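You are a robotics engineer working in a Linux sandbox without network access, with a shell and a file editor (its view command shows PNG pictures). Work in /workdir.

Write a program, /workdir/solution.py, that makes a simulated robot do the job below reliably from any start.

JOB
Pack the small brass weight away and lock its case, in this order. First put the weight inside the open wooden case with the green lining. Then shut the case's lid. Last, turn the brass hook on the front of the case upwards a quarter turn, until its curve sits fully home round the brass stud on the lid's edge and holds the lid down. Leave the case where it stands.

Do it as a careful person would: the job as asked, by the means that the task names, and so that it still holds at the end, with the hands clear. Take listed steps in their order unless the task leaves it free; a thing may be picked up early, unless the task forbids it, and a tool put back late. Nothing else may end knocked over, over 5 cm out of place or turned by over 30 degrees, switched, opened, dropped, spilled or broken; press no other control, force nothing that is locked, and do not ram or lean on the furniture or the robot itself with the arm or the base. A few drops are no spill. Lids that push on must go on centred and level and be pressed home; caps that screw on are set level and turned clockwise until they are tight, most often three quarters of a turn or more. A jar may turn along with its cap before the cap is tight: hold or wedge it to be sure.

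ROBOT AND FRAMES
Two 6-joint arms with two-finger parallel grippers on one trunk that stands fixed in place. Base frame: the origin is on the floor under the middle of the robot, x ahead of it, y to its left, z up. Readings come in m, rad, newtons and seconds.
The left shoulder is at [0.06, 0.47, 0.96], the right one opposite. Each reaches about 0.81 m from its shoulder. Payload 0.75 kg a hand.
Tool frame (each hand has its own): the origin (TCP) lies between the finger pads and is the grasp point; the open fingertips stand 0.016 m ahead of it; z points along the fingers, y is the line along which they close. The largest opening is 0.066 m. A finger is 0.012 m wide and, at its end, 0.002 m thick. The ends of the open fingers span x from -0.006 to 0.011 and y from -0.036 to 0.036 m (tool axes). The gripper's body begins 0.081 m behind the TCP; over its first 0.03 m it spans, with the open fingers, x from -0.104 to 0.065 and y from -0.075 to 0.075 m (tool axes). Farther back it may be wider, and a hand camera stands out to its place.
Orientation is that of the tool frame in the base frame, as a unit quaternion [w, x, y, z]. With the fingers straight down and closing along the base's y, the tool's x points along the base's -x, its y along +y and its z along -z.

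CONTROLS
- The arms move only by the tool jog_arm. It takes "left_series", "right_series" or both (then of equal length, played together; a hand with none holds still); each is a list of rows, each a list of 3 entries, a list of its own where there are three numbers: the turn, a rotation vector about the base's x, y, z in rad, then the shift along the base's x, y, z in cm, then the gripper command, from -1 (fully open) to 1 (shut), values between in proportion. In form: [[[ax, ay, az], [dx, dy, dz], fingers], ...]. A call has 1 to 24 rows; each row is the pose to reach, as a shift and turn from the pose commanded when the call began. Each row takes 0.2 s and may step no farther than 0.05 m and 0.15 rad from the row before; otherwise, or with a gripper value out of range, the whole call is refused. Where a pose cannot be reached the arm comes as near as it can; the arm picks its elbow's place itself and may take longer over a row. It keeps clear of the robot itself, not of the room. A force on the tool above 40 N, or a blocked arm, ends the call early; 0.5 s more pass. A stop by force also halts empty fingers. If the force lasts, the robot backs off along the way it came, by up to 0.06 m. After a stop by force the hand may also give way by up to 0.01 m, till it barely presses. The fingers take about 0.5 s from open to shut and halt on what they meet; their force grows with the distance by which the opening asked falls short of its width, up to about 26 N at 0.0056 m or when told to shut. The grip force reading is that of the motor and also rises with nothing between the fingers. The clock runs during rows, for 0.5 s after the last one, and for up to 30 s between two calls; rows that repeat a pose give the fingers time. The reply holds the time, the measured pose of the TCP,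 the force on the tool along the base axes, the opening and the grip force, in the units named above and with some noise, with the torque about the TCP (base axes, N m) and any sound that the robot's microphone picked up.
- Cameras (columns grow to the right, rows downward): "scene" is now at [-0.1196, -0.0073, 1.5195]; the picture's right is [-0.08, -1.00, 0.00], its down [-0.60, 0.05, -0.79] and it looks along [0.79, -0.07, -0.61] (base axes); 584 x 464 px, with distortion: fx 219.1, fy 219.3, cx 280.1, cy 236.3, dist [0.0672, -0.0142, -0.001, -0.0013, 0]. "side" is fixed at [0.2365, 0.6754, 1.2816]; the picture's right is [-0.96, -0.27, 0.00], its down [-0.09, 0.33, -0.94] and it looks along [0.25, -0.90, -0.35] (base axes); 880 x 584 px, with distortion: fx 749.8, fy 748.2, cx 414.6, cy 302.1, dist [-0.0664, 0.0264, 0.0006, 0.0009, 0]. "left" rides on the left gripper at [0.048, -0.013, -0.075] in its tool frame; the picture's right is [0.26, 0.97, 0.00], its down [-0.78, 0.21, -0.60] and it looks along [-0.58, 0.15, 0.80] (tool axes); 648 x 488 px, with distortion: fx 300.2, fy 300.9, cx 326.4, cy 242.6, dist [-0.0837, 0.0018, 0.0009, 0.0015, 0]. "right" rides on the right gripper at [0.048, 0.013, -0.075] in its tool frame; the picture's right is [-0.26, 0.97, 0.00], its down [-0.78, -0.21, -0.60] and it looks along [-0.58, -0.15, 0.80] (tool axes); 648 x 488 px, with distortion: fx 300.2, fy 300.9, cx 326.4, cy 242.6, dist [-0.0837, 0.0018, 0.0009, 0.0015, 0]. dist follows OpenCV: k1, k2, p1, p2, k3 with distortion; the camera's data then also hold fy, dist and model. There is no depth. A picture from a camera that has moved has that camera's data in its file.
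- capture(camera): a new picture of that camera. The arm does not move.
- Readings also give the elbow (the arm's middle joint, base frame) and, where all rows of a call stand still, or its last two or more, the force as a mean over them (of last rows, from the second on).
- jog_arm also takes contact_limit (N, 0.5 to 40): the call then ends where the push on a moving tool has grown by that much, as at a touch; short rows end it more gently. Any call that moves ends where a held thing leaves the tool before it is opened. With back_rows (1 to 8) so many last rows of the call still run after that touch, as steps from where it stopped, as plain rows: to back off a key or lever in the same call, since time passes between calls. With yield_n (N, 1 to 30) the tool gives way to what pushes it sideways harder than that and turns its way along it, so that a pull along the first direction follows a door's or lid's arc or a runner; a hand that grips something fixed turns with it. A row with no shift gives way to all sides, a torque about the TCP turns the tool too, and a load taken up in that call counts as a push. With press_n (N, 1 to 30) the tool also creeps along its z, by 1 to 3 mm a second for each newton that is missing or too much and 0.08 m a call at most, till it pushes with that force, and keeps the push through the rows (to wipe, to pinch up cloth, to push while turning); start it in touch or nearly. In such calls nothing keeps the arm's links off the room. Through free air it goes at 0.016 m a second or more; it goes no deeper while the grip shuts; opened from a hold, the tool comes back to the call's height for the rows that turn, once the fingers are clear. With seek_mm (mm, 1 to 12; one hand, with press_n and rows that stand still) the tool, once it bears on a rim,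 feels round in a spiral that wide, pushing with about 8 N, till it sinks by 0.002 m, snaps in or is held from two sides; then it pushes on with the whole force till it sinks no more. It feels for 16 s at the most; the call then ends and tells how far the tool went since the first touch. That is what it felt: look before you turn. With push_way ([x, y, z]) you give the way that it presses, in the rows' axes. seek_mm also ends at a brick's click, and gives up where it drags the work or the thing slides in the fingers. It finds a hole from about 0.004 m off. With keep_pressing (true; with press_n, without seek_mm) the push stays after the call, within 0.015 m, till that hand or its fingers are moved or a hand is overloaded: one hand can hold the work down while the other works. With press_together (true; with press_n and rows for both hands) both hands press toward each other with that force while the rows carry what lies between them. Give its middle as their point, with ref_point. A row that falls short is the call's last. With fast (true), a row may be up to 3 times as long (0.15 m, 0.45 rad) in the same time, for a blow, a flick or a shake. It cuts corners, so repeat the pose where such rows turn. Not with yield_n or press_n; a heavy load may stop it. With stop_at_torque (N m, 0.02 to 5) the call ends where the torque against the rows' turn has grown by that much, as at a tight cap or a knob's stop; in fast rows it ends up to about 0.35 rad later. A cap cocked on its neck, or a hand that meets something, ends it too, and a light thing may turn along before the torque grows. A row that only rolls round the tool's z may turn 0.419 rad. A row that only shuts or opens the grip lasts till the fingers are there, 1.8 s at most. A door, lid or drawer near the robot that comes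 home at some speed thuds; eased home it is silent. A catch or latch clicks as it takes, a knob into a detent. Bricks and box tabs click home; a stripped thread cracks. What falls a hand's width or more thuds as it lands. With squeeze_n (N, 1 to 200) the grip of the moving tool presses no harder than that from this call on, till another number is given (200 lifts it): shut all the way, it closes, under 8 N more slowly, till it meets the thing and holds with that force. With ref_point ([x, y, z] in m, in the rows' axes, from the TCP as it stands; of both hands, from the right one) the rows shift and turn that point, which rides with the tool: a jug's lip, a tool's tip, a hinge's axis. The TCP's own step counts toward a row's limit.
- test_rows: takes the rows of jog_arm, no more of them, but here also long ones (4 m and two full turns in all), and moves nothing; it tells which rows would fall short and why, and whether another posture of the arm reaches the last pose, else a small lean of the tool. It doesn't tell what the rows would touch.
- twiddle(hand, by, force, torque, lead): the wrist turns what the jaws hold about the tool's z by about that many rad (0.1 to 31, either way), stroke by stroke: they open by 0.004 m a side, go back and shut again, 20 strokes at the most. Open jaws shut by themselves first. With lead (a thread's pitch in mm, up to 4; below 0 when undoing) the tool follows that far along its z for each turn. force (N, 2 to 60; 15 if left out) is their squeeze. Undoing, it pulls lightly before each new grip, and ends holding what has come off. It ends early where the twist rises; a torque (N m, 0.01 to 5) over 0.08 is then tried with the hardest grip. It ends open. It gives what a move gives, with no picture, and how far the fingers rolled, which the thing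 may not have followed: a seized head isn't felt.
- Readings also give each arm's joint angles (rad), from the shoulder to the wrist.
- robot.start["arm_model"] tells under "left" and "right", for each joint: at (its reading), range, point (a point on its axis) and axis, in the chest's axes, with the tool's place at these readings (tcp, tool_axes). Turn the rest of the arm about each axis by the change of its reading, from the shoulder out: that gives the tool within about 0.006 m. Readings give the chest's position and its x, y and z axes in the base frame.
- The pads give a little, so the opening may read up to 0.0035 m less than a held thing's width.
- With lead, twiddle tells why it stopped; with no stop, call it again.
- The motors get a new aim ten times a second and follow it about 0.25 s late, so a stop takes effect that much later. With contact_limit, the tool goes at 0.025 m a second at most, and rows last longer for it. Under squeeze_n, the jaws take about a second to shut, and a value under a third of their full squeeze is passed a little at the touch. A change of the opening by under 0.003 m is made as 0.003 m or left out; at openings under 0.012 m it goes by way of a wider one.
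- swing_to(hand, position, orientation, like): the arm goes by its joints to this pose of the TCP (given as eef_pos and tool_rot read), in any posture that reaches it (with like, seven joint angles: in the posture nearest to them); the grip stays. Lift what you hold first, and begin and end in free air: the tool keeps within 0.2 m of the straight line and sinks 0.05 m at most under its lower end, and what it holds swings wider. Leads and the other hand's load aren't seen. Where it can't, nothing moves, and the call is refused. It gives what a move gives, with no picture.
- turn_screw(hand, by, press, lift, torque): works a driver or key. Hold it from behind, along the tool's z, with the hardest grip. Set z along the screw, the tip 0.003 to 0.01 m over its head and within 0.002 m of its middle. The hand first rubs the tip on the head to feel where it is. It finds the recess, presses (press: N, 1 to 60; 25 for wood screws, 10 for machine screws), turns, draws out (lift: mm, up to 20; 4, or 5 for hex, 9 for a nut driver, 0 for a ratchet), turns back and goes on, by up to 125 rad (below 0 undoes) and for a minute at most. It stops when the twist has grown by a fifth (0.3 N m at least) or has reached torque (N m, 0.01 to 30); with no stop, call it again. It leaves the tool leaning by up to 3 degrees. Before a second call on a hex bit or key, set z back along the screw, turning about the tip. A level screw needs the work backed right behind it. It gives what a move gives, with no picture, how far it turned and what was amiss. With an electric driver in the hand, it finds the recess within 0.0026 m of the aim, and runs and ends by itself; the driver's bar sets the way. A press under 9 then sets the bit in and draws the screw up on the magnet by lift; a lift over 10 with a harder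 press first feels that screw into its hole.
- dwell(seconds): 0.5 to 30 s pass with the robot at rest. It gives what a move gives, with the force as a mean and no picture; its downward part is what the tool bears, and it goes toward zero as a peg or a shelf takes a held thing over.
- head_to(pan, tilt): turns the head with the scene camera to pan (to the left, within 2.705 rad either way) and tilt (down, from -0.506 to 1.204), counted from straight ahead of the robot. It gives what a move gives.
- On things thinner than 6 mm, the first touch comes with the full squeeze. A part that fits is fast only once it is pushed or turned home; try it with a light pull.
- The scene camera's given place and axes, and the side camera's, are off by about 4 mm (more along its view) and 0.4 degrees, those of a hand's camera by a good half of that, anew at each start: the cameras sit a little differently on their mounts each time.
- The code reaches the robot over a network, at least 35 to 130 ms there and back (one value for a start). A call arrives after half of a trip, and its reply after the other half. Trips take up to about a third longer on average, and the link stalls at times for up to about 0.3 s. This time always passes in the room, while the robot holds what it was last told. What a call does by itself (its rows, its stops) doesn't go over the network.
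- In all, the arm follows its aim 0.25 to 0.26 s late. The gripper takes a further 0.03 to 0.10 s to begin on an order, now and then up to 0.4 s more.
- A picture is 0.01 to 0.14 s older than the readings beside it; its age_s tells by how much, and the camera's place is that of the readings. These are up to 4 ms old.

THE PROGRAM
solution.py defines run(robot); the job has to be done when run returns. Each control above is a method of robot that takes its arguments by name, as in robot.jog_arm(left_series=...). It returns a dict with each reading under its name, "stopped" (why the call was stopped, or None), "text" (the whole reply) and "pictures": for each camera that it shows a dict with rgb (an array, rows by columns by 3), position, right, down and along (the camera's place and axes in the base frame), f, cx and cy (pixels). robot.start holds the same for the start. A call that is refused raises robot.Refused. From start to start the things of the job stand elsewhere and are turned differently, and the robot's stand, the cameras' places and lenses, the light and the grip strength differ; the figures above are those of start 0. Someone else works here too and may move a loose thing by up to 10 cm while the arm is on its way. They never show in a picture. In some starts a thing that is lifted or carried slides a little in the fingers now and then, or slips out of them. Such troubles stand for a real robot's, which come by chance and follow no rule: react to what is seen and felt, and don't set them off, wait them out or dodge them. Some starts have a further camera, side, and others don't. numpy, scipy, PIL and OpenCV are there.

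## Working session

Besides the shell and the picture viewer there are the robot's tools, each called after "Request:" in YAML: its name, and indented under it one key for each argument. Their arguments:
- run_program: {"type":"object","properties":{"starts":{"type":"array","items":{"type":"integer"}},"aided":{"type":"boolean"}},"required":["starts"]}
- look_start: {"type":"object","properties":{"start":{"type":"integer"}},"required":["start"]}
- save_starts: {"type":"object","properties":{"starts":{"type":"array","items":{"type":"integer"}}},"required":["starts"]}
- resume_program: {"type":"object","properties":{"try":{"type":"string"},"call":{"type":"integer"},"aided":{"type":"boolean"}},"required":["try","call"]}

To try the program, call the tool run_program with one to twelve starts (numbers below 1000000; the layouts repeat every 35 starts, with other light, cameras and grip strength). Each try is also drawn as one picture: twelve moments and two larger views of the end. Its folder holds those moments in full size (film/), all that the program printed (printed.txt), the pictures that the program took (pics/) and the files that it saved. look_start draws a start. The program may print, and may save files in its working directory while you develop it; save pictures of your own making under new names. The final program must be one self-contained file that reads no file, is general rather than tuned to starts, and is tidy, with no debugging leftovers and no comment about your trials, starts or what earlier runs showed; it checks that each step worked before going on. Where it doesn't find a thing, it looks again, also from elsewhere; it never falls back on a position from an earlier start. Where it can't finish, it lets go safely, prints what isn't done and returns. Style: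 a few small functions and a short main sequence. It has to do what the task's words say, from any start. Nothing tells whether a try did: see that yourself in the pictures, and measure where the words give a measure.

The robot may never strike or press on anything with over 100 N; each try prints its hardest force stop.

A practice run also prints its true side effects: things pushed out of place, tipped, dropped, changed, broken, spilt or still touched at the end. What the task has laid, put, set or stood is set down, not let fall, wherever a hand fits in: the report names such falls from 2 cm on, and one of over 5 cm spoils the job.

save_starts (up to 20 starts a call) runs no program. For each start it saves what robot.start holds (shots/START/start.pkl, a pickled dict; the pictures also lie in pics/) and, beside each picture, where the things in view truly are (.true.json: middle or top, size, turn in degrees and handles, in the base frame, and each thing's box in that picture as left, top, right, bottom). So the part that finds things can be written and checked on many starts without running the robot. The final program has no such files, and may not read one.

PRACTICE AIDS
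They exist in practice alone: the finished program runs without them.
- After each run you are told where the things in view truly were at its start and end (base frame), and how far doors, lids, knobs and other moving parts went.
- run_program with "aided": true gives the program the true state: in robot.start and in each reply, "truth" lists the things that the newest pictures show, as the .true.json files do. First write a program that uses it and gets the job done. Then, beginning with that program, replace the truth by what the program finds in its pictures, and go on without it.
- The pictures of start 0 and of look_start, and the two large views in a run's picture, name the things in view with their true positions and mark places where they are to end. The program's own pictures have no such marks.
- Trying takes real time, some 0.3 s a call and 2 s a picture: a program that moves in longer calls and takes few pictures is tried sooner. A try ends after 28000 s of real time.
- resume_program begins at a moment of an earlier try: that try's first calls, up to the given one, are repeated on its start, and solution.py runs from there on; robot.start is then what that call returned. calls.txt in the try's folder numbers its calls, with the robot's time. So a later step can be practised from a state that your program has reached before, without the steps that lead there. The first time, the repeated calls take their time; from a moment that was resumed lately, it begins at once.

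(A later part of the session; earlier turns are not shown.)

```bash
cd /workdir && sed -n 325,360p core.py; cat exp.py; cat tr.py; ls runs
```

```text
        self.state[4], self.spread[4], self.spread[:, 4] = np.radians(degrees), 0, 0
        self.loosen([4], 0.05)

    def loosen(self, part, amounts):
        index = np.arange(len(self.state))[part]
        self.spread[index, index] += np.square(amounts)

    def fit(self, picture, name, camera_for, search=0):
        """Match the case's outline in a picture and, if it fits, take in what that tells."""
        used = np.r_[0:5, self.PARTS[name]]
        state = prior = self.state[used]
        information = inv(self.spread[np.ix_(used, used)])

        def view(values):
            return inv(camera_for(values[5:])) @ frame(values[:3], turn("z", np.degrees(values[3])))

        def project(values, offset=0):
            return picture.pixels(carry(view(values), edge_points(np.degrees(values[4]))[chosen] + offset))

        warmth = picture.warmth()
        for reach in ([None, None, 16, 12] if search else []) + [8, 5, 3, 3]:
            lid = np.degrees(state[4])
            chosen, inwards = outline(lid, inv(view(state))[:3, 3], picture.focal[0])
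            spots = project(state)
            normals = unit(project(state, inwards) - spots + 1e-9)
            if reach:
                offsets, weights = picture.edges(warmth, spots, normals, reach)
                goals = spots + offsets[:, None] * normals
            else:
                points = carry(view(state), edge_points(lid))
                mask = picture.silhouette([points[EDGE_ON_LID[:, 0]], points[~EDGE_ON_LID[:, 0]]])
                goals = spots + best_shift(picture.woodiness(), mask, search)[0]
                weights = np.all(np.abs(spots - picture.centre) < picture.centre, axis=1) * 1.0
            state, total, misses = adjust(project, goals, normals, weights, max((reach or 60) / 5, 0.5),
                                          state, prior, information)
        matched = misses < np.maximum(1.5, 0.6 * MM / norm(inwards, axis=1))
"dev helpers"
import core
from core import *
import pickle,traceback
np.set_printoptions(precision=1,suppress=True,linewidth=170)
def truth(robot,cam='side',say=True):
    r=robot.capture(camera=cam); T={t['name']:t for t in r.get('truth',[])}
    g=lambda n,k:T.get(n,{}).get(k)
    if say: print('   TRUE lid',g('weight case lid','now'),'hook',g('weight case hook','now'),'case',g('weight case','centre'),g('weight case','yaw'),g('weight case','tilt'),'w',g('20 gram weight','centre'),g('20 gram weight','tilt'))
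    return T
def where(A,target=None):
    P=inv(A.belief.case)@A.pose
    print(A.side,'at',P[:3,3]*1e3,'' if target is None else way(target,A.pose)[:3]*1e3,'F',A.force,'w',round(A.width*1e3,1))
class Logged:
    "records calls"
    def __init__(s,robot): s._r=robot; s.start=robot.start; s.Refused=robot.Refused; s.log=[]; s.notes=[]
    def __getattr__(s,name):
        def call(**k):
            r=getattr(s._r,name)(**k); s.log.append((name,k,r)); return r
        return call
def logged(f):
    def run(robot):
        import contextlib
        r=Logged(robot)
        try:
            with open('dbg.txt','w') as o, contextlib.redirect_stdout(o): f(r)
        finally:
            pickle.dump((r.start,r.log,r.notes),open('log.pkl','wb'))
            for l in open('dbg.txt'):
                if ':' in l or l.startswith('Done'): print(l.strip()[:150])
    return run
_send=Arm.send
def send(self,aims,*a,**k):
    q0=self.joints.copy()
    try: return _send(self,aims,*a,**k)
    finally:
        if hasattr(self.robot,'notes'): self.robot.notes.append(('send',len(self.robot.log),self.side,q0,np.array(aims),self.joints.copy(),self.belief.state.copy(),self.pose))
Arm.send=send
_look=Arm.look
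def look(self,*a,**k):
    before=(self.belief.state.copy(),self.belief.spread.copy(),a,k)
    p=_look(self,*a,**k)
    self.belief.debug['before']=before; self.belief.debug['joints']=p.joints; self.belief.debug['mount']=self.mount
    if hasattr(self.robot,'notes'):
        self.robot.notes.append(('look',len(self.robot.log),self.side,p.matched,p.camera,self.belief.state.copy(),self.belief.debug,p.hidden,self.mount_error.copy(),self.pose))
        if not p.matched: print('  nomatch call',len(self.robot.log),round(self.belief.debug['share'],2),round(self.belief.debug['jump']))
    return p
Arm.look=look
from exp import *
import sys
"case truth changes along a run"
for run in sys.argv[1:]:
    st,log,notes=pickle.load(open(run+'/log.pkl','rb')); last={}; print(run)
    for i,(n,k,r) in enumerate(log,1):
        for t in r.get('truth',[]):
            if t['name'] in('weight case','20 gram weight') and n=='capture':
                v=np.r_[np.array(t['centre'])*1e3,t.get('yaw',0) if 'case' in t['name'] else 0,t.get('tilt',0)]
                if t['name'] not in last or np.abs(v-last[t['name']]).max()>1.5: print(' ',i,t['name'][-6:],v); last[t['name']]=v
        if r.get('stopped') or 'hear' in r.get('text','') or 'sound' in r.get('text',''): print(' ',i,'STOP',(r.get('stopped') or '')[:90],[l[:80] for l in r['text'].split('\n') if 'sound' in l or 'hear' in l])
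003_start0
004_start0
005_start0
005_start11
005_start16
006_start0
007_start0
008_start0
009_start0
010_start0
011_start0
012_start0
013_start0
013_start31
014_start1
014_start10
014_start15
014_start19
014_start23
014_start3
015_start13
015_start15
015_start19
015_start23
015_start27
015_start30
016_start37
016_start65
017_start12
017_start16
017_start18
017_start4
017_start5
017_start7
017_start8
017_start9
```

Request:
run_program:
  starts: [6,11,14,17,20,21,22,24]
  aided: true

```text
start 6: the program ran to its end; ended at 260 s after 118 calls; force stops 0; side effects: none; picture: runs/018_start6/film.png
truly, at the start (base frame, m): 20 gram weight middle [0.458, 0.19, 0.86], turned -100.0 degrees; weight case middle [0.56, -0.001, 0.872], turned -84.0 degrees; weight case lid middle [0.632, 0.007, 0.947], turned to 100.0 degrees (shut 0.0, open 100.0); weight case hook middle [0.508, -0.066, 0.873], turned to 90.0 degrees (shut 0.0, open 90.0); travelling microscope screw drum middle [0.554, 0.368, 1.12], turned to 0.0 degrees (shut 0.0, open 3600.0)
truly, at the end (base frame, m): 20 gram weight middle [0.564, 0.029, 0.868], turned -110.0 degrees; weight case middle [0.563, 0.0, 0.872], turned -83.0 degrees; weight case lid middle [0.563, 0.0, 0.902], turned to -0.0 degrees (shut 0.0, open 100.0); weight case hook middle [0.51, -0.055, 0.889], turned to 0.0 degrees (shut 0.0, open 90.0); travelling microscope screw drum middle [0.554, 0.368, 1.12], turned to 0.0 degrees (shut 0.0, open 3600.0)
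truly, parts that move: weight case lid turns from 0 (shut) to 100 (open) degrees: 100 at the start, -0 to 100 on the way, -0 at the end; weight case hook turns from 0 (shut) to 90 (open) degrees: 90 at the start, -0 to 90 on the way, 0 at the end; travelling microscope screw drum turns from 0 (shut) to 3600 (open) degrees: 0 at the start, 0 to 0 on the way, 0 at the end; microscope bench third top drawer slides from 0 (shut) to 370 (open) mm: 0 at the start, 0 to 0 on the way, 0 at the end; microscope bench third upper drawer slides from 0 (shut) to 370 (open) mm: 0 at the start, 0 to 0 on the way, 0 at the end; travelling microscope carriage slides from 0 (shut) to 50 (open) mm: 0 at the start, 0 to 0 on the way, 0 at the end
Done.

start 11: the program ran to its end; ended at 265 s after 115 calls; force stops 0; side effects: none; picture: runs/018_start11/film.png
truly, at the start (base frame, m): 20 gram weight middle [0.387, 0.081, 0.86], turned -38.0 degrees; weight case middle [0.476, -0.026, 0.872], turned -90.0 degrees; weight case lid middle [0.548, -0.026, 0.947], turned to 100.0 degrees (shut 0.0, open 100.0); weight case hook middle [0.417, -0.085, 0.873], turned to 90.0 degrees (shut 0.0, open 90.0); travelling microscope screw drum middle [0.554, 0.318, 1.12], turned to 0.0 degrees (shut 0.0, open 3600.0)
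truly, at the end (base frame, m): 20 gram weight middle [0.49, -0.04, 0.868], turned -75.0 degrees; weight case middle [0.481, -0.022, 0.872], turned -90.0 degrees; weight case lid middle [0.481, -0.022, 0.902], turned to -0.0 degrees (shut 0.0, open 100.0); weight case hook middle [0.422, -0.071, 0.889], turned to 0.0 degrees (shut 0.0, open 90.0); travelling microscope screw drum middle [0.554, 0.318, 1.12], turned to 0.0 degrees (shut 0.0, open 3600.0)
truly, parts that move: weight case lid turns from 0 (shut) to 100 (open) degrees: 100 at the start, -0 to 100 on the way, -0 at the end; weight case hook turns from 0 (shut) to 90 (open) degrees: 90 at the start, -0 to 90 on the way, 0 at the end; travelling microscope screw drum turns from 0 (shut) to 3600 (open) degrees: 0 at the start, 0 to 0 on the way, 0 at the end; microscope bench third top drawer slides from 0 (shut) to 370 (open) mm: 0 at the start, 0 to 0 on the way, 0 at the end; microscope bench third upper drawer slides from 0 (shut) to 370 (open) mm: 0 at the start, 0 to 0 on the way, 0 at the end
Done.

start 14: the program ran to its end; ended at 263 s after 118 calls; force stops 0; side effects: none; picture: runs/018_start14/film.png
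truly, at the start (base frame, m): 20 gram weight middle [0.489, 0.185, 0.86], turned -1.0 degrees; weight case middle [0.55, 0.05, 0.872], turned -90.0 degrees; weight case lid middle [0.622, 0.05, 0.947], turned to 100.0 degrees (shut 0.0, open 100.0); weight case hook middle [0.491, -0.008, 0.873], turned to 90.0 degrees (shut 0.0, open 90.0); travelling microscope screw drum middle [0.554, 0.368, 1.12], turned to 0.0 degrees (shut 0.0, open 3600.0)
truly, at the end (base frame, m): 20 gram weight middle [0.565, 0.078, 0.868], turned 16.0 degrees; weight case middle [0.556, 0.052, 0.872], turned -89.0 degrees; weight case lid middle [0.556, 0.052, 0.902], turned to -0.0 degrees (shut 0.0, open 100.0); weight case hook middle [0.498, 0.002, 0.889], turned to 0.0 degrees (shut 0.0, open 90.0); travelling microscope screw drum middle [0.554, 0.368, 1.12], turned to 0.0 degrees (shut 0.0, open 3600.0)
truly, parts that move: weight case lid turns from 0 (shut) to 100 (open) degrees: 100 at the start, -0 to 100 on the way, -0 at the end; weight case hook turns from 0 (shut) to 90 (open) degrees: 90 at the start, -0 to 90 on the way, 0 at the end; travelling microscope screw drum turns from 0 (shut) to 3600 (open) degrees: 0 at the start, 0 to 0 on the way, 0 at the end; microscope bench third top drawer slides from 0 (shut) to 370 (open) mm: 0 at the start, 0 to 0 on the way, 0 at the end; microscope bench third upper drawer slides from 0 (shut) to 370 (open) mm: 0 at the start, 0 to 0 on the way, 0 at the end; travelling microscope carriage slides from 0 (shut) to 50 (open) mm: 0 at the start, 0 to 0 on the way, 0 at the end
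Done.

start 17: the program ran to its end; ended at 278 s after 123 calls; force stops 0; side effects: none; picture: runs/018_start17/film.png
truly, at the start (base frame, m): 20 gram weight middle [0.428, 0.129, 0.86], turned 150.0 degrees; weight case middle [0.55, 0.05, 0.872], turned -90.0 degrees; weight case lid middle [0.622, 0.05, 0.947], turned to 100.0 degrees (shut 0.0, open 100.0); weight case hook middle [0.491, -0.008, 0.873], turned to 90.0 degrees (shut 0.0, open 90.0); travelling microscope screw drum middle [0.554, 0.368, 1.12], turned to 0.0 degrees (shut 0.0, open 3600.0)
truly, at the end (base frame, m): 20 gram weight middle [0.566, 0.08, 0.868], turned 161.0 degrees; weight case middle [0.555, 0.054, 0.872], turned -89.0 degrees; weight case lid middle [0.555, 0.053, 0.902], turned to -0.0 degrees (shut 0.0, open 100.0); weight case hook middle [0.497, 0.004, 0.889], turned to 0.0 degrees (shut 0.0, open 90.0); travelling microscope screw drum middle [0.554, 0.368, 1.12], turned to 0.0 degrees (shut 0.0, open 3600.0)
truly, parts that move: weight case lid turns from 0 (shut) to 100 (open) degrees: 100 at the start, -0 to 100 on the way, -0 at the end; weight case hook turns from 0 (shut) to 90 (open) degrees: 90 at the start, -0 to 90 on the way, 0 at the end; travelling microscope screw drum turns from 0 (shut) to 3600 (open) degrees: 0 at the start, 0 to 0 on the way, 0 at the end; microscope bench third top drawer slides from 0 (shut) to 370 (open) mm: 0 at the start, 0 to 0 on the way, 0 at the end; microscope bench third upper drawer slides from 0 (shut) to 370 (open) mm: 0 at the start, 0 to 0 on the way, 0 at the end; travelling microscope carriage slides from 0 (shut) to 50 (open) mm: 0 at the start, 0 to 0 on the way, 0 at the end
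Done.

start 20: the program ran to its end; ended at 276 s after 126 calls; force stops 0; side effects: none; picture: runs/018_start20/film.png
truly, at the start (base frame, m): 20 gram weight middle [0.46, 0.041, 0.86], turned -84.0 degrees; weight case middle [0.557, -0.033, 0.872], turned -96.0 degrees; weight case lid middle [0.629, -0.041, 0.947], turned to 100.0 degrees (shut 0.0, open 100.0); weight case hook middle [0.493, -0.085, 0.873], turned to 90.0 degrees (shut 0.0, open 90.0); travelling microscope screw drum middle [0.554, 0.268, 1.12], turned to 0.0 degrees (shut 0.0, open 3600.0)
truly, at the end (base frame, m): 20 gram weight middle [0.564, -0.072, 0.868], turned -137.0 degrees; weight case middle [0.559, -0.033, 0.872], turned -95.0 degrees; weight case lid middle [0.559, -0.033, 0.902], turned to -0.0 degrees (shut 0.0, open 100.0); weight case hook middle [0.497, -0.077, 0.889], turned to 0.0 degrees (shut 0.0, open 90.0); travelling microscope screw drum middle [0.554, 0.268, 1.12], turned to 0.0 degrees (shut 0.0, open 3600.0)
truly, parts that move: weight case lid turns from 0 (shut) to 100 (open) degrees: 100 at the start, -0 to 100 on the way, -0 at the end; weight case hook turns from 0 (shut) to 90 (open) degrees: 90 at the start, -0 to 90 on the way, 0 at the end; travelling microscope screw drum turns from 0 (shut) to 3600 (open) degrees: 0 at the start, 0 to 0 on the way, 0 at the end; microscope bench third top drawer slides from 0 (shut) to 370 (open) mm: 0 at the start, 0 to 0 on the way, 0 at the end; microscope bench third upper drawer slides from 0 (shut) to 370 (open) mm: 0 at the start, 0 to 0 on the way, 0 at the end; travelling microscope carriage slides from 0 (shut) to 50 (open) mm: 0 at the start, 0 to 0 on the way, 0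 at the end
Done.

start 21: the program ran to its end; ended at 347 s after 143 calls; force stops 0; side effects: none; picture: runs/018_start21/film.png
truly, at the start (base frame, m): 20 gram weight middle [0.462, 0.099, 0.86], turned -123.0 degrees; weight case middle [0.565, 0.03, 0.872], turned -80.0 degrees; weight case lid middle [0.636, 0.042, 0.947], turned to 100.0 degrees (shut 0.0, open 100.0); weight case hook middle [0.517, -0.037, 0.873], turned to 90.0 degrees (shut 0.0, open 90.0); travelling microscope screw drum middle [0.554, 0.318, 1.12], turned to 0.0 degrees (shut 0.0, open 3600.0)
truly, at the end (base frame, m): 20 gram weight middle [0.567, 0.061, 0.868], turned -111.0 degrees; weight case middle [0.569, 0.032, 0.872], turned -79.0 degrees; weight case lid middle [0.568, 0.032, 0.902], turned to -0.0 degrees (shut 0.0, open 100.0); weight case hook middle [0.52, -0.027, 0.889], turned to 0.0 degrees (shut 0.0, open 90.0); travelling microscope screw drum middle [0.554, 0.318, 1.12], turned to 0.0 degrees (shut 0.0, open 3600.0)
truly, parts that move: weight case lid turns from 0 (shut) to 100 (open) degrees: 100 at the start, -0 to 100 on the way, -0 at the end; weight case hook turns from 0 (shut) to 90 (open) degrees: 90 at the start, -0 to 90 on the way, 0 at the end; travelling microscope screw drum turns from 0 (shut) to 3600 (open) degrees: 0 at the start, 0 to 0 on the way, 0 at the end; microscope bench third top drawer slides from 0 (shut) to 370 (open) mm: 0 at the start, 0 to 0 on the way, 0 at the end; microscope bench third upper drawer slides from 0 (shut) to 370 (open) mm: 0 at the start, 0 to 0 on the way, 0 at the end; travelling microscope carriage slides from 0 (shut) to 50 (open) mm: 0 at the start, 0 to 0 on the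 way, 0 at the end
pack_weight: the weight is gone from its place
Done.

start 22: the program ran to its end; ended at 273 s after 126 calls; force stops 0; side effects: none; picture: runs/018_start22/film.png
truly, at the start (base frame, m): 20 gram weight middle [0.442, 0.171, 0.86], turned 89.0 degrees; weight case middle [0.585, 0.082, 0.872], turned -94.0 degrees; weight case lid middle [0.657, 0.077, 0.947], turned to 100.0 degrees (shut 0.0, open 100.0); weight case hook middle [0.523, 0.028, 0.873], turned to 90.0 degrees (shut 0.0, open 90.0); travelling microscope screw drum middle [0.554, 0.418, 1.12], turned to 0.0 degrees (shut 0.0, open 3600.0)
truly, at the end (base frame, m): 20 gram weight middle [0.599, 0.113, 0.868], turned 93.0 degrees; weight case middle [0.587, 0.085, 0.872], turned -94.0 degrees; weight case lid middle [0.587, 0.085, 0.902], turned to -0.0 degrees (shut 0.0, open 100.0); weight case hook middle [0.525, 0.041, 0.889], turned to 0.0 degrees (shut 0.0, open 90.0); travelling microscope screw drum middle [0.554, 0.418, 1.12], turned to 0.0 degrees (shut 0.0, open 3600.0)
truly, parts that move: weight case lid turns from 0 (shut) to 100 (open) degrees: 100 at the start, -0 to 100 on the way, -0 at the end; weight case hook turns from 0 (shut) to 90 (open) degrees: 90 at the start, -0 to 90 on the way, 0 at the end; travelling microscope screw drum turns from 0 (shut) to 3600 (open) degrees: 0 at the start, 0 to 0 on the way, 0 at the end; microscope bench third top drawer slides from 0 (shut) to 370 (open) mm: 0 at the start, 0 to 0 on the way, 0 at the end; microscope bench third upper drawer slides from 0 (shut) to 370 (open) mm: 0 at the start, 0 to 0 on the way, 0 at the end; travelling microscope carriage slides from 0 (shut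) to 50 (open) mm: 0 at the start, 0 to 0 on the way, 0 at the end
Done.

start 24: the program ran to its end; ended at 273 s after 114 calls; force stops 0; side effects: none; picture: runs/018_start24/film.png
truly, at the start (base frame, m): 20 gram weight middle [0.471, 0.197, 0.86], turned 54.0 degrees; weight case middle [0.55, 0.1, 0.872], turned -90.0 degrees; weight case lid middle [0.622, 0.1, 0.947], turned to 100.0 degrees (shut 0.0, open 100.0); weight case hook middle [0.491, 0.042, 0.873], turned to 90.0 degrees (shut 0.0, open 90.0); travelling microscope screw drum middle [0.554, 0.418, 1.12], turned to 0.0 degrees (shut 0.0, open 3600.0)
truly, at the end (base frame, m): 20 gram weight middle [0.563, 0.102, 0.868], turned 48.0 degrees; weight case middle [0.552, 0.102, 0.872], turned -91.0 degrees; weight case lid middle [0.552, 0.102, 0.902], turned to -0.0 degrees (shut 0.0, open 100.0); weight case hook middle [0.493, 0.054, 0.889], turned to 0.0 degrees (shut 0.0, open 90.0); travelling microscope screw drum middle [0.554, 0.418, 1.12], turned to 0.0 degrees (shut 0.0, open 3600.0)
truly, parts that move: weight case lid turns from 0 (shut) to 100 (open) degrees: 100 at the start, -0 to 100 on the way, -0 at the end; weight case hook turns from 0 (shut) to 90 (open) degrees: 90 at the start, -0 to 90 on the way, 0 at the end; travelling microscope screw drum turns from 0 (shut) to 3600 (open) degrees: 0 at the start, 0 to 0 on the way, 0 at the end; microscope bench third top drawer slides from 0 (shut) to 370 (open) mm: 0 at the start, 0 to 0 on the way, 0 at the end; microscope bench third upper drawer slides from 0 (shut) to 370 (open) mm: 0 at the start, 0 to 0 on the way, 0 at the end; travelling microscope carriage slides from 0 (shut)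 to 50 (open) mm: 0 at the start, 0 to 0 on the way, 0 at the end
Done.
```

Request:
run_program:
  starts: [25,26,28,29,32,33,34]
  aided: true

```text
start 25: the program ran to its end; ended at 260 s after 110 calls; force stops 0; side effects: none; picture: runs/019_start25/film.png
truly, at the start (base frame, m): 20 gram weight middle [0.41, 0.126, 0.86], turned -29.0 degrees; weight case middle [0.527, -0.04, 0.872], turned -100.0 degrees; weight case lid middle [0.598, -0.053, 0.947], turned to 100.0 degrees (shut 0.0, open 100.0); weight case hook middle [0.459, -0.087, 0.873], turned to 90.0 degrees (shut 0.0, open 90.0); travelling microscope screw drum middle [0.554, 0.368, 1.12], turned to 0.0 degrees (shut 0.0, open 3600.0)
truly, at the end (base frame, m): 20 gram weight middle [0.555, -0.005, 0.868], turned -37.0 degrees; weight case middle [0.53, -0.037, 0.872], turned -101.0 degrees; weight case lid middle [0.529, -0.037, 0.902], turned to -0.0 degrees (shut 0.0, open 100.0); weight case hook middle [0.463, -0.073, 0.889], turned to 0.0 degrees (shut 0.0, open 90.0); travelling microscope screw drum middle [0.554, 0.368, 1.12], turned to 0.0 degrees (shut 0.0, open 3600.0)
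truly, parts that move: weight case lid turns from 0 (shut) to 100 (open) degrees: 100 at the start, -0 to 100 on the way, -0 at the end; weight case hook turns from 0 (shut) to 90 (open) degrees: 90 at the start, -0 to 90 on the way, 0 at the end; travelling microscope screw drum turns from 0 (shut) to 3600 (open) degrees: 0 at the start, 0 to 0 on the way, 0 at the end; microscope bench third top drawer slides from 0 (shut) to 370 (open) mm: 0 at the start, 0 to 0 on the way, 0 at the end; microscope bench third upper drawer slides from 0 (shut) to 370 (open) mm: 0 at the start, 0 to 0 on the way, 0 at the end; travelling microscope carriage slides from 0 (shut) to 50 (open) mm: 0 at the start, 0 to 0 on the way, 0 at the end
Done.

start 26: the program ran to its end; ended at 263 s after 112 calls; force stops 0; side effects: none; picture: runs/019_start26/film.png
truly, at the start (base frame, m): 20 gram weight middle [0.432, 0.037, 0.86], turned 88.0 degrees; weight case middle [0.522, -0.021, 0.872], turned -89.0 degrees; weight case lid middle [0.594, -0.02, 0.947], turned to 100.0 degrees (shut 0.0, open 100.0); weight case hook middle [0.465, -0.081, 0.873], turned to 90.0 degrees (shut 0.0, open 90.0); travelling microscope screw drum middle [0.554, 0.318, 1.12], turned to 0.0 degrees (shut 0.0, open 3600.0)
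truly, at the end (base frame, m): 20 gram weight middle [0.491, 0.021, 0.868], turned 58.0 degrees; weight case middle [0.525, -0.02, 0.872], turned -89.0 degrees; weight case lid middle [0.525, -0.02, 0.902], turned to -0.0 degrees (shut 0.0, open 100.0); weight case hook middle [0.467, -0.07, 0.889], turned to 0.0 degrees (shut 0.0, open 90.0); travelling microscope screw drum middle [0.554, 0.318, 1.12], turned to 0.0 degrees (shut 0.0, open 3600.0)
truly, parts that move: weight case lid turns from 0 (shut) to 100 (open) degrees: 100 at the start, -0 to 100 on the way, -0 at the end; weight case hook turns from 0 (shut) to 90 (open) degrees: 90 at the start, -0 to 90 on the way, 0 at the end; travelling microscope screw drum turns from 0 (shut) to 3600 (open) degrees: 0 at the start, 0 to 0 on the way, 0 at the end; microscope bench third top drawer slides from 0 (shut) to 370 (open) mm: 0 at the start, 0 to 0 on the way, 0 at the end; microscope bench third upper drawer slides from 0 (shut) to 370 (open) mm: 0 at the start, 0 to 0 on the way, 0 at the end; travelling microscope carriage slides from 0 (shut) to 50 (open) mm: 0 at the start, 0 to 0 on the way, 0 at the end
Done.

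start 28: the program ran to its end; ended at 344 s after 140 calls; force stops 0; side effects: none; picture: runs/019_start28/film.png
truly, at the start (base frame, m): 20 gram weight middle [0.427, 0.104, 0.86], turned -13.0 degrees; weight case middle [0.468, -0.047, 0.872], turned -99.0 degrees; weight case lid middle [0.54, -0.058, 0.947], turned to 100.0 degrees (shut 0.0, open 100.0); weight case hook middle [0.401, -0.096, 0.873], turned to 90.0 degrees (shut 0.0, open 90.0); travelling microscope screw drum middle [0.554, 0.368, 1.12], turned to 0.0 degrees (shut 0.0, open 3600.0)
truly, at the end (base frame, m): 20 gram weight middle [0.486, -0.012, 0.868], turned -14.0 degrees; weight case middle [0.472, -0.043, 0.872], turned -100.0 degrees; weight case lid middle [0.472, -0.043, 0.902], turned to -0.0 degrees (shut 0.0, open 100.0); weight case hook middle [0.406, -0.081, 0.889], turned to 0.0 degrees (shut 0.0, open 90.0); travelling microscope screw drum middle [0.554, 0.368, 1.12], turned to 0.0 degrees (shut 0.0, open 3600.0)
truly, parts that move: weight case lid turns from 0 (shut) to 100 (open) degrees: 100 at the start, -0 to 100 on the way, -0 at the end; weight case hook turns from 0 (shut) to 90 (open) degrees: 90 at the start, -0 to 90 on the way, 0 at the end; travelling microscope screw drum turns from 0 (shut) to 3600 (open) degrees: 0 at the start, 0 to 0 on the way, 0 at the end; microscope bench third top drawer slides from 0 (shut) to 370 (open) mm: 0 at the start, 0 to 0 on the way, 0 at the end; microscope bench third upper drawer slides from 0 (shut) to 370 (open) mm: 0 at the start, 0 to 0 on the way, 0 at the end
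pack_weight: the weight is gone from its place
Done.

start 29: the program ran to its end; ended at 303 s after 130 calls; force stops 0; side effects: none; picture: runs/019_start29/film.png
truly, at the start (base frame, m): 20 gram weight middle [0.464, 0.079, 0.86], turned -119.0 degrees; weight case middle [0.55, 0.05, 0.872], turned -90.0 degrees; weight case lid middle [0.622, 0.05, 0.947], turned to 100.0 degrees (shut 0.0, open 100.0); weight case hook middle [0.491, -0.008, 0.873], turned to 90.0 degrees (shut 0.0, open 90.0); travelling microscope screw drum middle [0.554, 0.368, 1.12], turned to 0.0 degrees (shut 0.0, open 3600.0)
truly, at the end (base frame, m): 20 gram weight middle [0.563, 0.083, 0.868], turned -106.0 degrees; weight case middle [0.554, 0.058, 0.872], turned -89.0 degrees; weight case lid middle [0.554, 0.058, 0.902], turned to -0.0 degrees (shut 0.0, open 100.0); weight case hook middle [0.497, 0.009, 0.889], turned to 0.0 degrees (shut 0.0, open 90.0); travelling microscope screw drum middle [0.554, 0.368, 1.12], turned to 0.0 degrees (shut 0.0, open 3600.0)
truly, parts that move: weight case lid turns from 0 (shut) to 100 (open) degrees: 100 at the start, -0 to 100 on the way, -0 at the end; weight case hook turns from 0 (shut) to 90 (open) degrees: 90 at the start, -0 to 90 on the way, 0 at the end; travelling microscope screw drum turns from 0 (shut) to 3600 (open) degrees: 0 at the start, 0 to 0 on the way, 0 at the end; microscope bench third top drawer slides from 0 (shut) to 370 (open) mm: 0 at the start, 0 to 0 on the way, 0 at the end; microscope bench third upper drawer slides from 0 (shut) to 370 (open) mm: 0 at the start, 0 to 0 on the way, 0 at the end; travelling microscope carriage slides from 0 (shut) to 50 (open)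 mm: 0 at the start, 0 to 0 on the way, 0 at the end
Done.

start 32: the program ran to its end; ended at 290 s after 121 calls; force stops 0; side effects: none; picture: runs/019_start32/film.png
truly, at the start (base frame, m): 20 gram weight middle [0.424, 0.134, 0.86], turned -37.0 degrees; weight case middle [0.517, 0.099, 0.872], turned -98.0 degrees; weight case lid middle [0.589, 0.088, 0.947], turned to 100.0 degrees (shut 0.0, open 100.0); weight case hook middle [0.45, 0.05, 0.873], turned to 90.0 degrees (shut 0.0, open 90.0); travelling microscope screw drum middle [0.554, 0.368, 1.12], turned to 0.0 degrees (shut 0.0, open 3600.0)
truly, at the end (base frame, m): 20 gram weight middle [0.525, 0.097, 0.868], turned -47.0 degrees; weight case middle [0.519, 0.102, 0.872], turned -100.0 degrees; weight case lid middle [0.519, 0.102, 0.902], turned to -0.0 degrees (shut 0.0, open 100.0); weight case hook middle [0.453, 0.065, 0.889], turned to 0.0 degrees (shut 0.0, open 90.0); travelling microscope screw drum middle [0.554, 0.368, 1.12], turned to 0.0 degrees (shut 0.0, open 3600.0)
truly, parts that move: weight case lid turns from 0 (shut) to 100 (open) degrees: 100 at the start, -0 to 100 on the way, -0 at the end; weight case hook turns from 0 (shut) to 90 (open) degrees: 90 at the start, -0 to 90 on the way, 0 at the end; travelling microscope screw drum turns from 0 (shut) to 3600 (open) degrees: 0 at the start, 0 to 0 on the way, 0 at the end; microscope bench third top drawer slides from 0 (shut) to 370 (open) mm: 0 at the start, 0 to 0 on the way, 0 at the end; microscope bench third upper drawer slides from 0 (shut) to 370 (open) mm: 0 at the start, 0 to 0 on the way, 0 at the end; travelling microscope carriage slides from 0 (shut) to 50 (open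) mm: 0 at the start, 0 to 0 on the way, 0 at the end
Done.

start 33: the program ran to its end; ended at 328 s after 145 calls; force stops 0; side effects: none; picture: runs/019_start33/film.png
truly, at the start (base frame, m): 20 gram weight middle [0.46, 0.069, 0.86], turned -33.0 degrees; weight case middle [0.584, -0.036, 0.872], turned -92.0 degrees; weight case lid middle [0.656, -0.038, 0.947], turned to 100.0 degrees (shut 0.0, open 100.0); weight case hook middle [0.524, -0.093, 0.873], turned to 90.0 degrees (shut 0.0, open 90.0); travelling microscope screw drum middle [0.554, 0.268, 1.12], turned to 0.0 degrees (shut 0.0, open 3600.0)
truly, at the end (base frame, m): 20 gram weight middle [0.608, -0.071, 0.868], turned -85.0 degrees; weight case middle [0.589, -0.032, 0.872], turned -91.0 degrees; weight case lid middle [0.589, -0.032, 0.902], turned to -0.0 degrees (shut 0.0, open 100.0); weight case hook middle [0.529, -0.08, 0.889], turned to 0.0 degrees (shut 0.0, open 90.0); travelling microscope screw drum middle [0.554, 0.268, 1.12], turned to 0.0 degrees (shut 0.0, open 3600.0)
truly, parts that move: weight case lid turns from 0 (shut) to 100 (open) degrees: 100 at the start, -0 to 100 on the way, -0 at the end; weight case hook turns from 0 (shut) to 90 (open) degrees: 90 at the start, -0 to 90 on the way, 0 at the end; travelling microscope screw drum turns from 0 (shut) to 3600 (open) degrees: 0 at the start, 0 to 0 on the way, 0 at the end; microscope bench third top drawer slides from 0 (shut) to 370 (open) mm: 0 at the start, 0 to 0 on the way, 0 at the end; microscope bench third upper drawer slides from 0 (shut) to 370 (open) mm: 0 at the start, 0 to 0 on the way, 0 at the end; travelling microscope carriage slides from 0 (shut) to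 50 (open) mm: 0 at the start, 0 to 0 on the way, 0 at the end
pack_weight: the weight is not seen where it was put
Done.

start 34: the program ran to its end; ended at 269 s after 121 calls; force stops 0; side effects: none; picture: runs/019_start34/film.png
truly, at the start (base frame, m): 20 gram weight middle [0.465, -0.013, 0.86], turned 106.0 degrees; weight case middle [0.582, -0.074, 0.872], turned -102.0 degrees; weight case lid middle [0.653, -0.09, 0.947], turned to 100.0 degrees (shut 0.0, open 100.0); weight case hook middle [0.512, -0.119, 0.873], turned to 90.0 degrees (shut 0.0, open 90.0); travelling microscope screw drum middle [0.554, 0.268, 1.12], turned to 0.0 degrees (shut 0.0, open 3600.0)
truly, at the end (base frame, m): 20 gram weight middle [0.588, -0.104, 0.868], turned 38.0 degrees; weight case middle [0.585, -0.072, 0.872], turned -103.0 degrees; weight case lid middle [0.585, -0.072, 0.902], turned to -0.0 degrees (shut 0.0, open 100.0); weight case hook middle [0.517, -0.106, 0.889], turned to 0.0 degrees (shut 0.0, open 90.0); travelling microscope screw drum middle [0.554, 0.268, 1.12], turned to 0.0 degrees (shut 0.0, open 3600.0)
truly, parts that move: weight case lid turns from 0 (shut) to 100 (open) degrees: 100 at the start, -0 to 100 on the way, -0 at the end; weight case hook turns from 0 (shut) to 90 (open) degrees: 90 at the start, -0 to 90 on the way, 0 at the end; travelling microscope screw drum turns from 0 (shut) to 3600 (open) degrees: 0 at the start, 0 to 0 on the way, 0 at the end; microscope bench third top drawer slides from 0 (shut) to 370 (open) mm: 0 at the start, 0 to 0 on the way, 0 at the end; microscope bench third upper drawer slides from 0 (shut) to 370 (open) mm: 0 at the start, 0 to 0 on the way, 0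 at the end; travelling microscope carriage slides from 0 (shut) to 50 (open) mm: 0 at the start, 0 to 0 on the way, 0 at the end
Done.
```

```bash
cd /workdir; for r in runs/017_* runs/018_*; do echo "== $r $(grep -c nomatch $r/dbg.txt) | $(grep -E '^(cost|plan|angle)' $r/dbg.txt | cut -c1-50 | tr '\n' ';')"; done
```

```text
== runs/017_start12 0 | cost 1.91;plan left 32 [-16.  -6.] [ 3.5 26.8];cost 0.78;cost 2.27;angle -1 0.73 0.9;angle 90 0.72 1.0;angle 91 0.72 1.0;
== runs/017_start16 0 | cost 1.43;plan left 32 [-11.  -7.] [ 8.9 27.3];cost 1.92;plan left 32 [ 8. -6.] [ 9.2 26.8];cost 0.81;cost 2.23;angle 0 0.75 1.2;angle 95 0.55 1.1;angle 95 0.65 1.1;
== runs/017_start18 0 | cost 2.56;plan left 32 [-10. -22.] [ 4.8 41.9];cost 0.87;cost 2.22;angle 1 0.72 1.2;angle 92 0.67 1.3;angle 89 0.67 1.2;
== runs/017_start4 0 | cost 1.55;plan left 32 [-14. -10.] [ 7.7 31.5];cost 0.84;cost 2.21;angle -3 0.69 1.0;angle 90 0.66 1.0;angle 90 0.65 1.1;
== runs/017_start5 0 | cost 1.48;plan right 32 [21.  8.] [ 9.1 -7.2];cost 0.78;cost 2.2;angle -1 0.61 0.8;angle 94 0.44 1.0;angle 94 0.47 1.0;
== runs/017_start7 1 | cost 1.33;plan left 32 [  3. -11.] [10.3 12.4];cost 0.95;cost 2.51;angle -2 0.56 0.6;angle 89 0.56 0.9;angle 93 0.55 1.0;
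== runs/017_start8 3 | cost 1.76;plan right 42 [57.  7.] [19.8 13.4];cost 1.75;plan right 42 [61.  7.] [19.8 13.4];cost 0.84;cost 2.51;angle 0 0.77 -0.2;angle 92 0.6 -0.2;angle 90 0.69 1.2;
== runs/017_start9 0 | cost 1.59;plan right 32 [36. -4.] [12.  -2.2];cost 3.64;plan left 32 [ 10. -52.] [-110.   40.];cost 1.38;plan right 32 [27. -4.] [11.7  5.1];cost 0.86;cost 2.52;angle 0 0.69 -0.5;angle 89 0.71 0.1;angle 91 0.72 1.3;
== runs/018_start11 0 | cost 1.39;plan right 32 [39.  2.] [  8.9 -17.8];cost 0.83;cost 2.06;angle -3 0.66 0.9;angle 95 0.5 1.0;angle 93 0.52 1.0;
== runs/018_start14 0 | cost 1.75;plan left 32 [-16.  -0.] [ 8.9 25.9];cost 0.81;cost 2.3;angle -1 0.67 1.1;angle 90 0.6 1.1;angle 89 0.65 1.1;
== runs/018_start17 1 | cost 1.38;plan left 32 [-8.  0.] [ 9.1 27.7];cost 0.83;cost 2.15;angle 0 0.76 1.1;angle 92 0.67 1.1;angle 90 0.76 1.1;
== runs/018_start20 0 | cost 1.73;plan right 32 [52. -3.] [  7.9 -37.9];cost 0.81;cost 2.58;angle -2 0.66 0.6;angle 92 0.64 1.3;angle 93 0.65 1.2;
== runs/018_start21 0 | cost 1.98;plan left 32 [ 7. -5.] [ 3.1 29.4];cost 1.96;plan left 32 [-12.  -6.] [ 3.4 28.8];cost 0.92;cost 2.35;angle -1 0.69 1.1;angle 90 0.66 1.4;angle 93 0.64 1.4;
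== runs/018_start22 0 | cost 1.43;plan left 32 [-8. -4.] [ 9.6 29.5];cost 1.06;cost 2.64;angle 0 0.65 1.1;angle 90 0.62 1.1;angle 91 0.65 1.2;
== runs/018_start24 1 | cost 1.35;plan left 32 [-0.  1.] [10.3  0.4];cost 0.93;cost 2.41;angle 0 0.61 1.0;angle 92 0.54 1.0;angle 91 0.6 1.1;
== runs/018_start6 1 | cost 2.26;plan left 32 [ -4. -15.] [ 6.1 27.3];cost 0.79;cost 2.29;angle -1 0.68 1.1;angle 89 0.67 1.1;angle 91 0.63 1.2;
```

```bash
cd /workdir && for s in 33 29 26; do echo "== $s"; cut -c1-140 runs/019_start$s/dbg.txt; python3 tr.py runs/019_start$s; done
```

```text
== 33
cost 2.17
plan right 42 [54. -1.] [ 19.2 -38.3]
weight [457.   73.7 852.7] [0. 0. 1.] [0.8, 0.97]
weight [457.   73.  852.8] [0. 0. 1.] [0.78, 0.97]
pack_weight: the weight is not seen where it was put
cost 0.78
lid right [ 0.5  0.8 -0.3] [ 0.6  0.3 -0.8]
cost 2.5
hook right 0 [ 15.4  27.7 -45.6  50.2]
press [10.2 -6.2 25.4] [24.9 17.2 62.6]
angle -2 0.69 1.1
sweep (27, -6) hook 79.7 tilt 0 [ 0.  30.3 -9.1] [ -8.8 -12.6  -2.6]
sweep (27, 4) hook 50.2 tilt 0 [-0.9 27.4  3.6] [ -9.2 -14.1  -1.9]
sweep (24, 12) hook 30.4 tilt 0 [-0.7 23.5 11.7] [ -9.4 -14.6  -2.6]
sweep (18, 17) hook 9.7 tilt 0 [-0.6 16.8 19.9] [-11.4 -16.5  -2.1]
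sweep (11, 18) hook -0.0 tilt 0 [-1.  12.7 19.2] [-7.5 -8.3  1.3]
sweep (6, 18) hook -0.0 tilt 0 [-2.5 10.  18.2] [-8.1 -9.1  2.1]
sweep (6, 18) hook -0.0 tilt 0 [-3.2  7.8 18.9] [ -7.9 -11.5   3.2]
angle 90 0.64 1.3
angle 90 0.68 1.2
Done.
runs/019_start33
  5 weight [460.  69. 860.   0.   0.]
  5 t case [584. -36. 872. -92.   0.]
  35 weight [602. -75. 920.   0.   2.]
  44 weight [603. -74. 868.   0.   0.]
  82 STOP  ['heard: thud']
  87 weight [606. -74. 868.   0.   0.]
  87 t case [586. -37. 872. -91.   0.]
  129 weight [607. -72. 868.   0.   0.]
  129 t case [588. -34. 872. -91.   0.]
  135 t case [589. -32. 872. -91.   0.]
== 29
cost 1.37
plan left 32 [-6.  0.] [ 9.5 27.8]
weight [424.  166.4 853.9] [0. 0. 1.] [0.84, 0.94]
cost 1.41
plan left 32 [-7. -0.] [ 9.5 24.8]
weight [424.5 166.  853.7] [0. 0. 1.] [0.79, 0.93]
weight [424.4 166.1 853.7] [0. 0. 1.] [0.82, 0.95]
placed [ 9.9 25.3 14.5] [0.86, 1.0]
cost 0.81
lid right [ 0.4  0.9 -0.2] [ 0.6  0.3 -0.8]
cost 2.32
hook right 5 [-15.4 -21.  -81.1  42.3]
press [ 9.4 -5.1 24.7] [ -7.7 -28.8  61.5]
angle 0 0.65 1.0
sweep (27, -6) hook 80.3 tilt 0 [ 0.3 27.4 -8.6] [-13.1 -22.4   1.8]
sweep (27, 4) hook 53.4 tilt 0 [-0.1 27.8  4.5] [-11.6 -20.8   0.9]
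sweep (24, 12) hook 45.8 tilt 0 [-0.1 27.   8.7] [-10.1 -19.5  -1.4]
sweep (18, 17) hook 16.7 tilt 0 [-0.3 17.2 18.4] [-12.8 -20.1   2.2]
sweep (11, 18) hook -0.0 tilt 0 [ 0.1 10.2 19.3] [-7.1 -7.2  3.2]
sweep (6, 18) hook -0.0 tilt 0 [-0.8  8.9 19.1] [-10.4 -14.4   3.2]
sweep (6, 18) hook -0.0 tilt 0 [-1.8  6.8 19.1] [-3.1 -1.1  4.4]
angle 92 0.63 1.2
angle 88 0.59 1.2
Done.
runs/019_start29
  5 weight [464.  79. 860.   0.   0.]
  5 t case [550.  50. 872. -90.   0.]
  19 weight [431. 163. 860.   0.   0.]
  34 weight [559.  74. 911.   0.   1.]
  42 weight [559.  75. 868.   0.   0.]
  66 STOP  ['heard: thud']
  71 weight [560.  81. 868.   0.   0.]
  71 t case [552.  56. 872. -88.   0.]
  117 weight [563.  83. 868.   0.   0.]
  117 t case [554.  58. 872. -89.   0.]
== 26
cost 1.41
plan right 32 [31.  2.] [  9.1 -31.3]
weight [430.2  37.7 854.8] [0. 0. 1.] [0.77, 0.95]
weight [429.8  37.3 854.9] [0. 0. 1.] [0.82, 0.99]
placed [  9.8 -31.9  14.5] [0.74, 0.9]
cost 0.8
lid right [ 0.5  0.9 -0.2] [ 0.5  0.3 -0.8]
  nomatch call 49 0.58 3
cost 2.26
hook right 0 [ -2.6  -2.7 -74.2  44. ]
press [ 8.8 -5.5 24.2] [  4.6 -13.2  61.6]
angle -2 0.66 0.7
sweep (27, -6) hook 76.9 tilt 0 [-0.  27.4 -6.9] [ -9.5 -14.7  -0.9]
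sweep (27, 4) hook 53.7 tilt 0 [-0.2 27.1  3.5] [ -7.1 -12.   -1.1]
sweep (24, 12) hook 37.3 tilt 0 [-0.6 24.2 10.4] [ -8.4 -14.3  -0.5]
sweep (18, 17) hook 12.9 tilt 0 [-0.8 17.1 19. ] [ -9.  -15.6  -0.1]
sweep (11, 18) hook -0.0 tilt 0 [-1.  12.2 20.7] [-10.   -9.6   3. ]
sweep (6, 18) hook -0.0 tilt 0 [-2.5  9.8 16.5] [-7.8 -9.5  1.2]
sweep (6, 18) hook -0.0 tilt 0 [-2.4  9.8 16.1] [-0.1 -3.6  2. ]
angle 90 0.65 1.0
angle 91 0.66 1.1
Done.
runs/019_start26
  5 weight [432.  37. 860.   0.   0.]
  5 t case [522. -21. 872. -89.   0.]
  33 weight [533. -53. 926.   0.   1.]
  43 weight [532. -53. 868.   0.   0.]
  57 STOP  ['heard: thud']
  63 weight [489.  19. 868.   0.   0.]
  98 weight [491.  21. 868.   0.   0.]
  98 t case [525. -20. 872. -88.   0.]
```

```bash
cd /workdir && python3 - <<'E'
from exp import *
st,log,notes=pickle.load(open('runs/019_start26/log.pkl','rb'))
for i,(n,k,r) in enumerate(log,1):
    if 36<=i<=64:
        w=[t['centre'] for t in r.get('truth',[]) if 'gram' in t['name']]
        l=[t['now'] for t in r.get('truth',[]) if 'lid' in t['name']]
        print(i,n,k.get('camera',''),[x[:1] for x in k if 'series' in x],round(r['time'],1),'L',np.array(r['left_eef_pos'])*1e3,'R',np.array(r['right_eef_pos'])*1e3,w,l)
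E
cat m.py hk.py; ls runs/019_start26 runs/019_start26/pics | head -60
```

```text
36 jog_arm  ['r'] 108.5 L [ 252.9  299.8 1107.2] R [528.6 -63.8 881.1] [[0.529, -0.055, 0.876]] [100.0]
37 jog_arm  ['r'] 109.5 L [ 252.8  299.8 1107.2] R [532. -60. 887.] [[0.532, -0.051, 0.881]] [100.0]
38 jog_arm  ['r'] 110.6 L [ 252.8  300.  1107.2] R [531.6 -60.  884.5] [[0.532, -0.051, 0.879]] [100.0]
39 jog_arm  ['r'] 112.0 L [ 252.8  300.  1107.2] R [530.2 -62.9 874. ] [[0.531, -0.053, 0.868]] [100.0]
40 jog_arm  ['r'] 113.2 L [ 252.7  300.  1107.3] R [531.1 -62.6 873.7] [[0.532, -0.053, 0.868]] [100.0]
41 jog_arm  ['r'] 114.6 L [ 252.7  300.1 1107.3] R [531.  -61.4 873.8] [[0.532, -0.053, 0.868]] [100.0]
42 jog_arm  ['r'] 116.8 L [ 252.6  300.1 1107.4] R [528.6 -60.3 922.1] [[0.532, -0.053, 0.868]] [100.0]
import sys,cv2,numpy as np
# usage: m.py out cols width files...
out,cols,w=sys.argv[1],int(sys.argv[2]),int(sys.argv[3]); ims=[]
for f in sys.argv[4:]:
    im=cv2.imread(f)
    if 'left' in f.split('/')[-1] or 'right' in f.split('/')[-1]: im=im[::-1,::-1]
    im=cv2.resize(im,(w,int(w*.753)),interpolation=cv2.INTER_AREA if w<im.shape[1] else cv2.INTER_CUBIC)
    cv2.putText(im,'/'.join(f.split('/')[-3:]).replace('pics/','').replace('.png',''),(5,15),0,0.45,(0,255,255),1); ims.append(im)
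while len(ims)%cols: ims.append(ims[0]*0)
cv2.imwrite(out,np.vstack([np.hstack(ims[i:i+cols]) for i in range(0,len(ims),cols)]))
from exp import *
import job,sys
def looks(run):
    st,log,notes=pickle.load(open(run+'/log.pkl','rb'))
    for n in notes:
        if n[0]=='look':
            _,i,side,m,cam,state,dbg,hid,me,pose=n
            p=Picture(log[i-1][2]['pictures'][side]); p.camera=cam; p.hidden=hid; p.matched=m; p.raw=log[i-1][2]['pictures'][side]['rgb']; p.dbg=dbg; p.side=side
            B=Belief(state[:3]); B.state=state.copy(); p.truth={t['name']:t for t in log[i-1][2].get('truth',[])}; p.tool=pose
            yield i,p,B
def draw(p,z=1):
    im=cv2.resize(np.ascontiguousarray(p.raw[...,::-1]),None,fx=z,fy=z,interpolation=cv2.INTER_CUBIC)
    d=p.dbg
    for q,r,s in zip(d['px'],d['r'],d['seen']):
        if s: cv2.circle(im,tuple(np.round((q+.5)*z-.5).astype(int).tolist()),1,(0,255,0) if r<1 else (0,0,255),-1)
    return im
if __name__=='__main__':
    ims=[]
    for i,p,B in looks(sys.argv[1]):
        if len(sys.argv)<3 or str(i) in sys.argv[2:]:
            im=draw(p)[::-1,::-1].copy(); cv2.putText(im,f"{i} {p.side} {p.dbg['share']:.2f} {p.dbg['jump']:.0f} lid {B.lid:.1f}",(5,15),0,.5,(0,255,255),1); ims.append(im)
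    c=min(len(ims),3 if len(ims)>4 else 2)
    while len(ims)%c: ims.append(ims[0]*0)
    cv2.imwrite('v/a.png',np.vstack([np.hstack(ims[i:i+c]) for i in range(0,len(ims),c)]))
runs/019_start26:
calls.txt
dbg.txt
film
film.png
log.pkl
pics
printed.txt
solution.py

runs/019_start26/pics:
000_left.json
000_left.png
000_right.json
000_right.png
000_scene.json
000_scene.png
000_side.json
000_side.png
007_scene.json
007_scene.png
010_right.json
010_right.png
012_right.json
012_right.png
015_right.json
015_right.png
020_left.json
020_left.png
022_left.json
022_left.png
025_left.json
025_left.png
032_right.json
032_right.png
037_right.json
037_right.png
044_right.json
044_right.png
056_right.json
056_right.png
060_right.json
060_right.png
064_right.json
064_right.png
082_right.json
082_right.png
086_right.json
086_right.png
088_right.json
088_right.png
103_right.json
103_right.png
105_right.json
105_right.png
110_scene.json
110_scene.png
112_scene.json
112_scene.png
114_scene.jsonTraceback (most recent call last):
  File "<stdin>", line 7, in <module>
KeyError: 'time'
```

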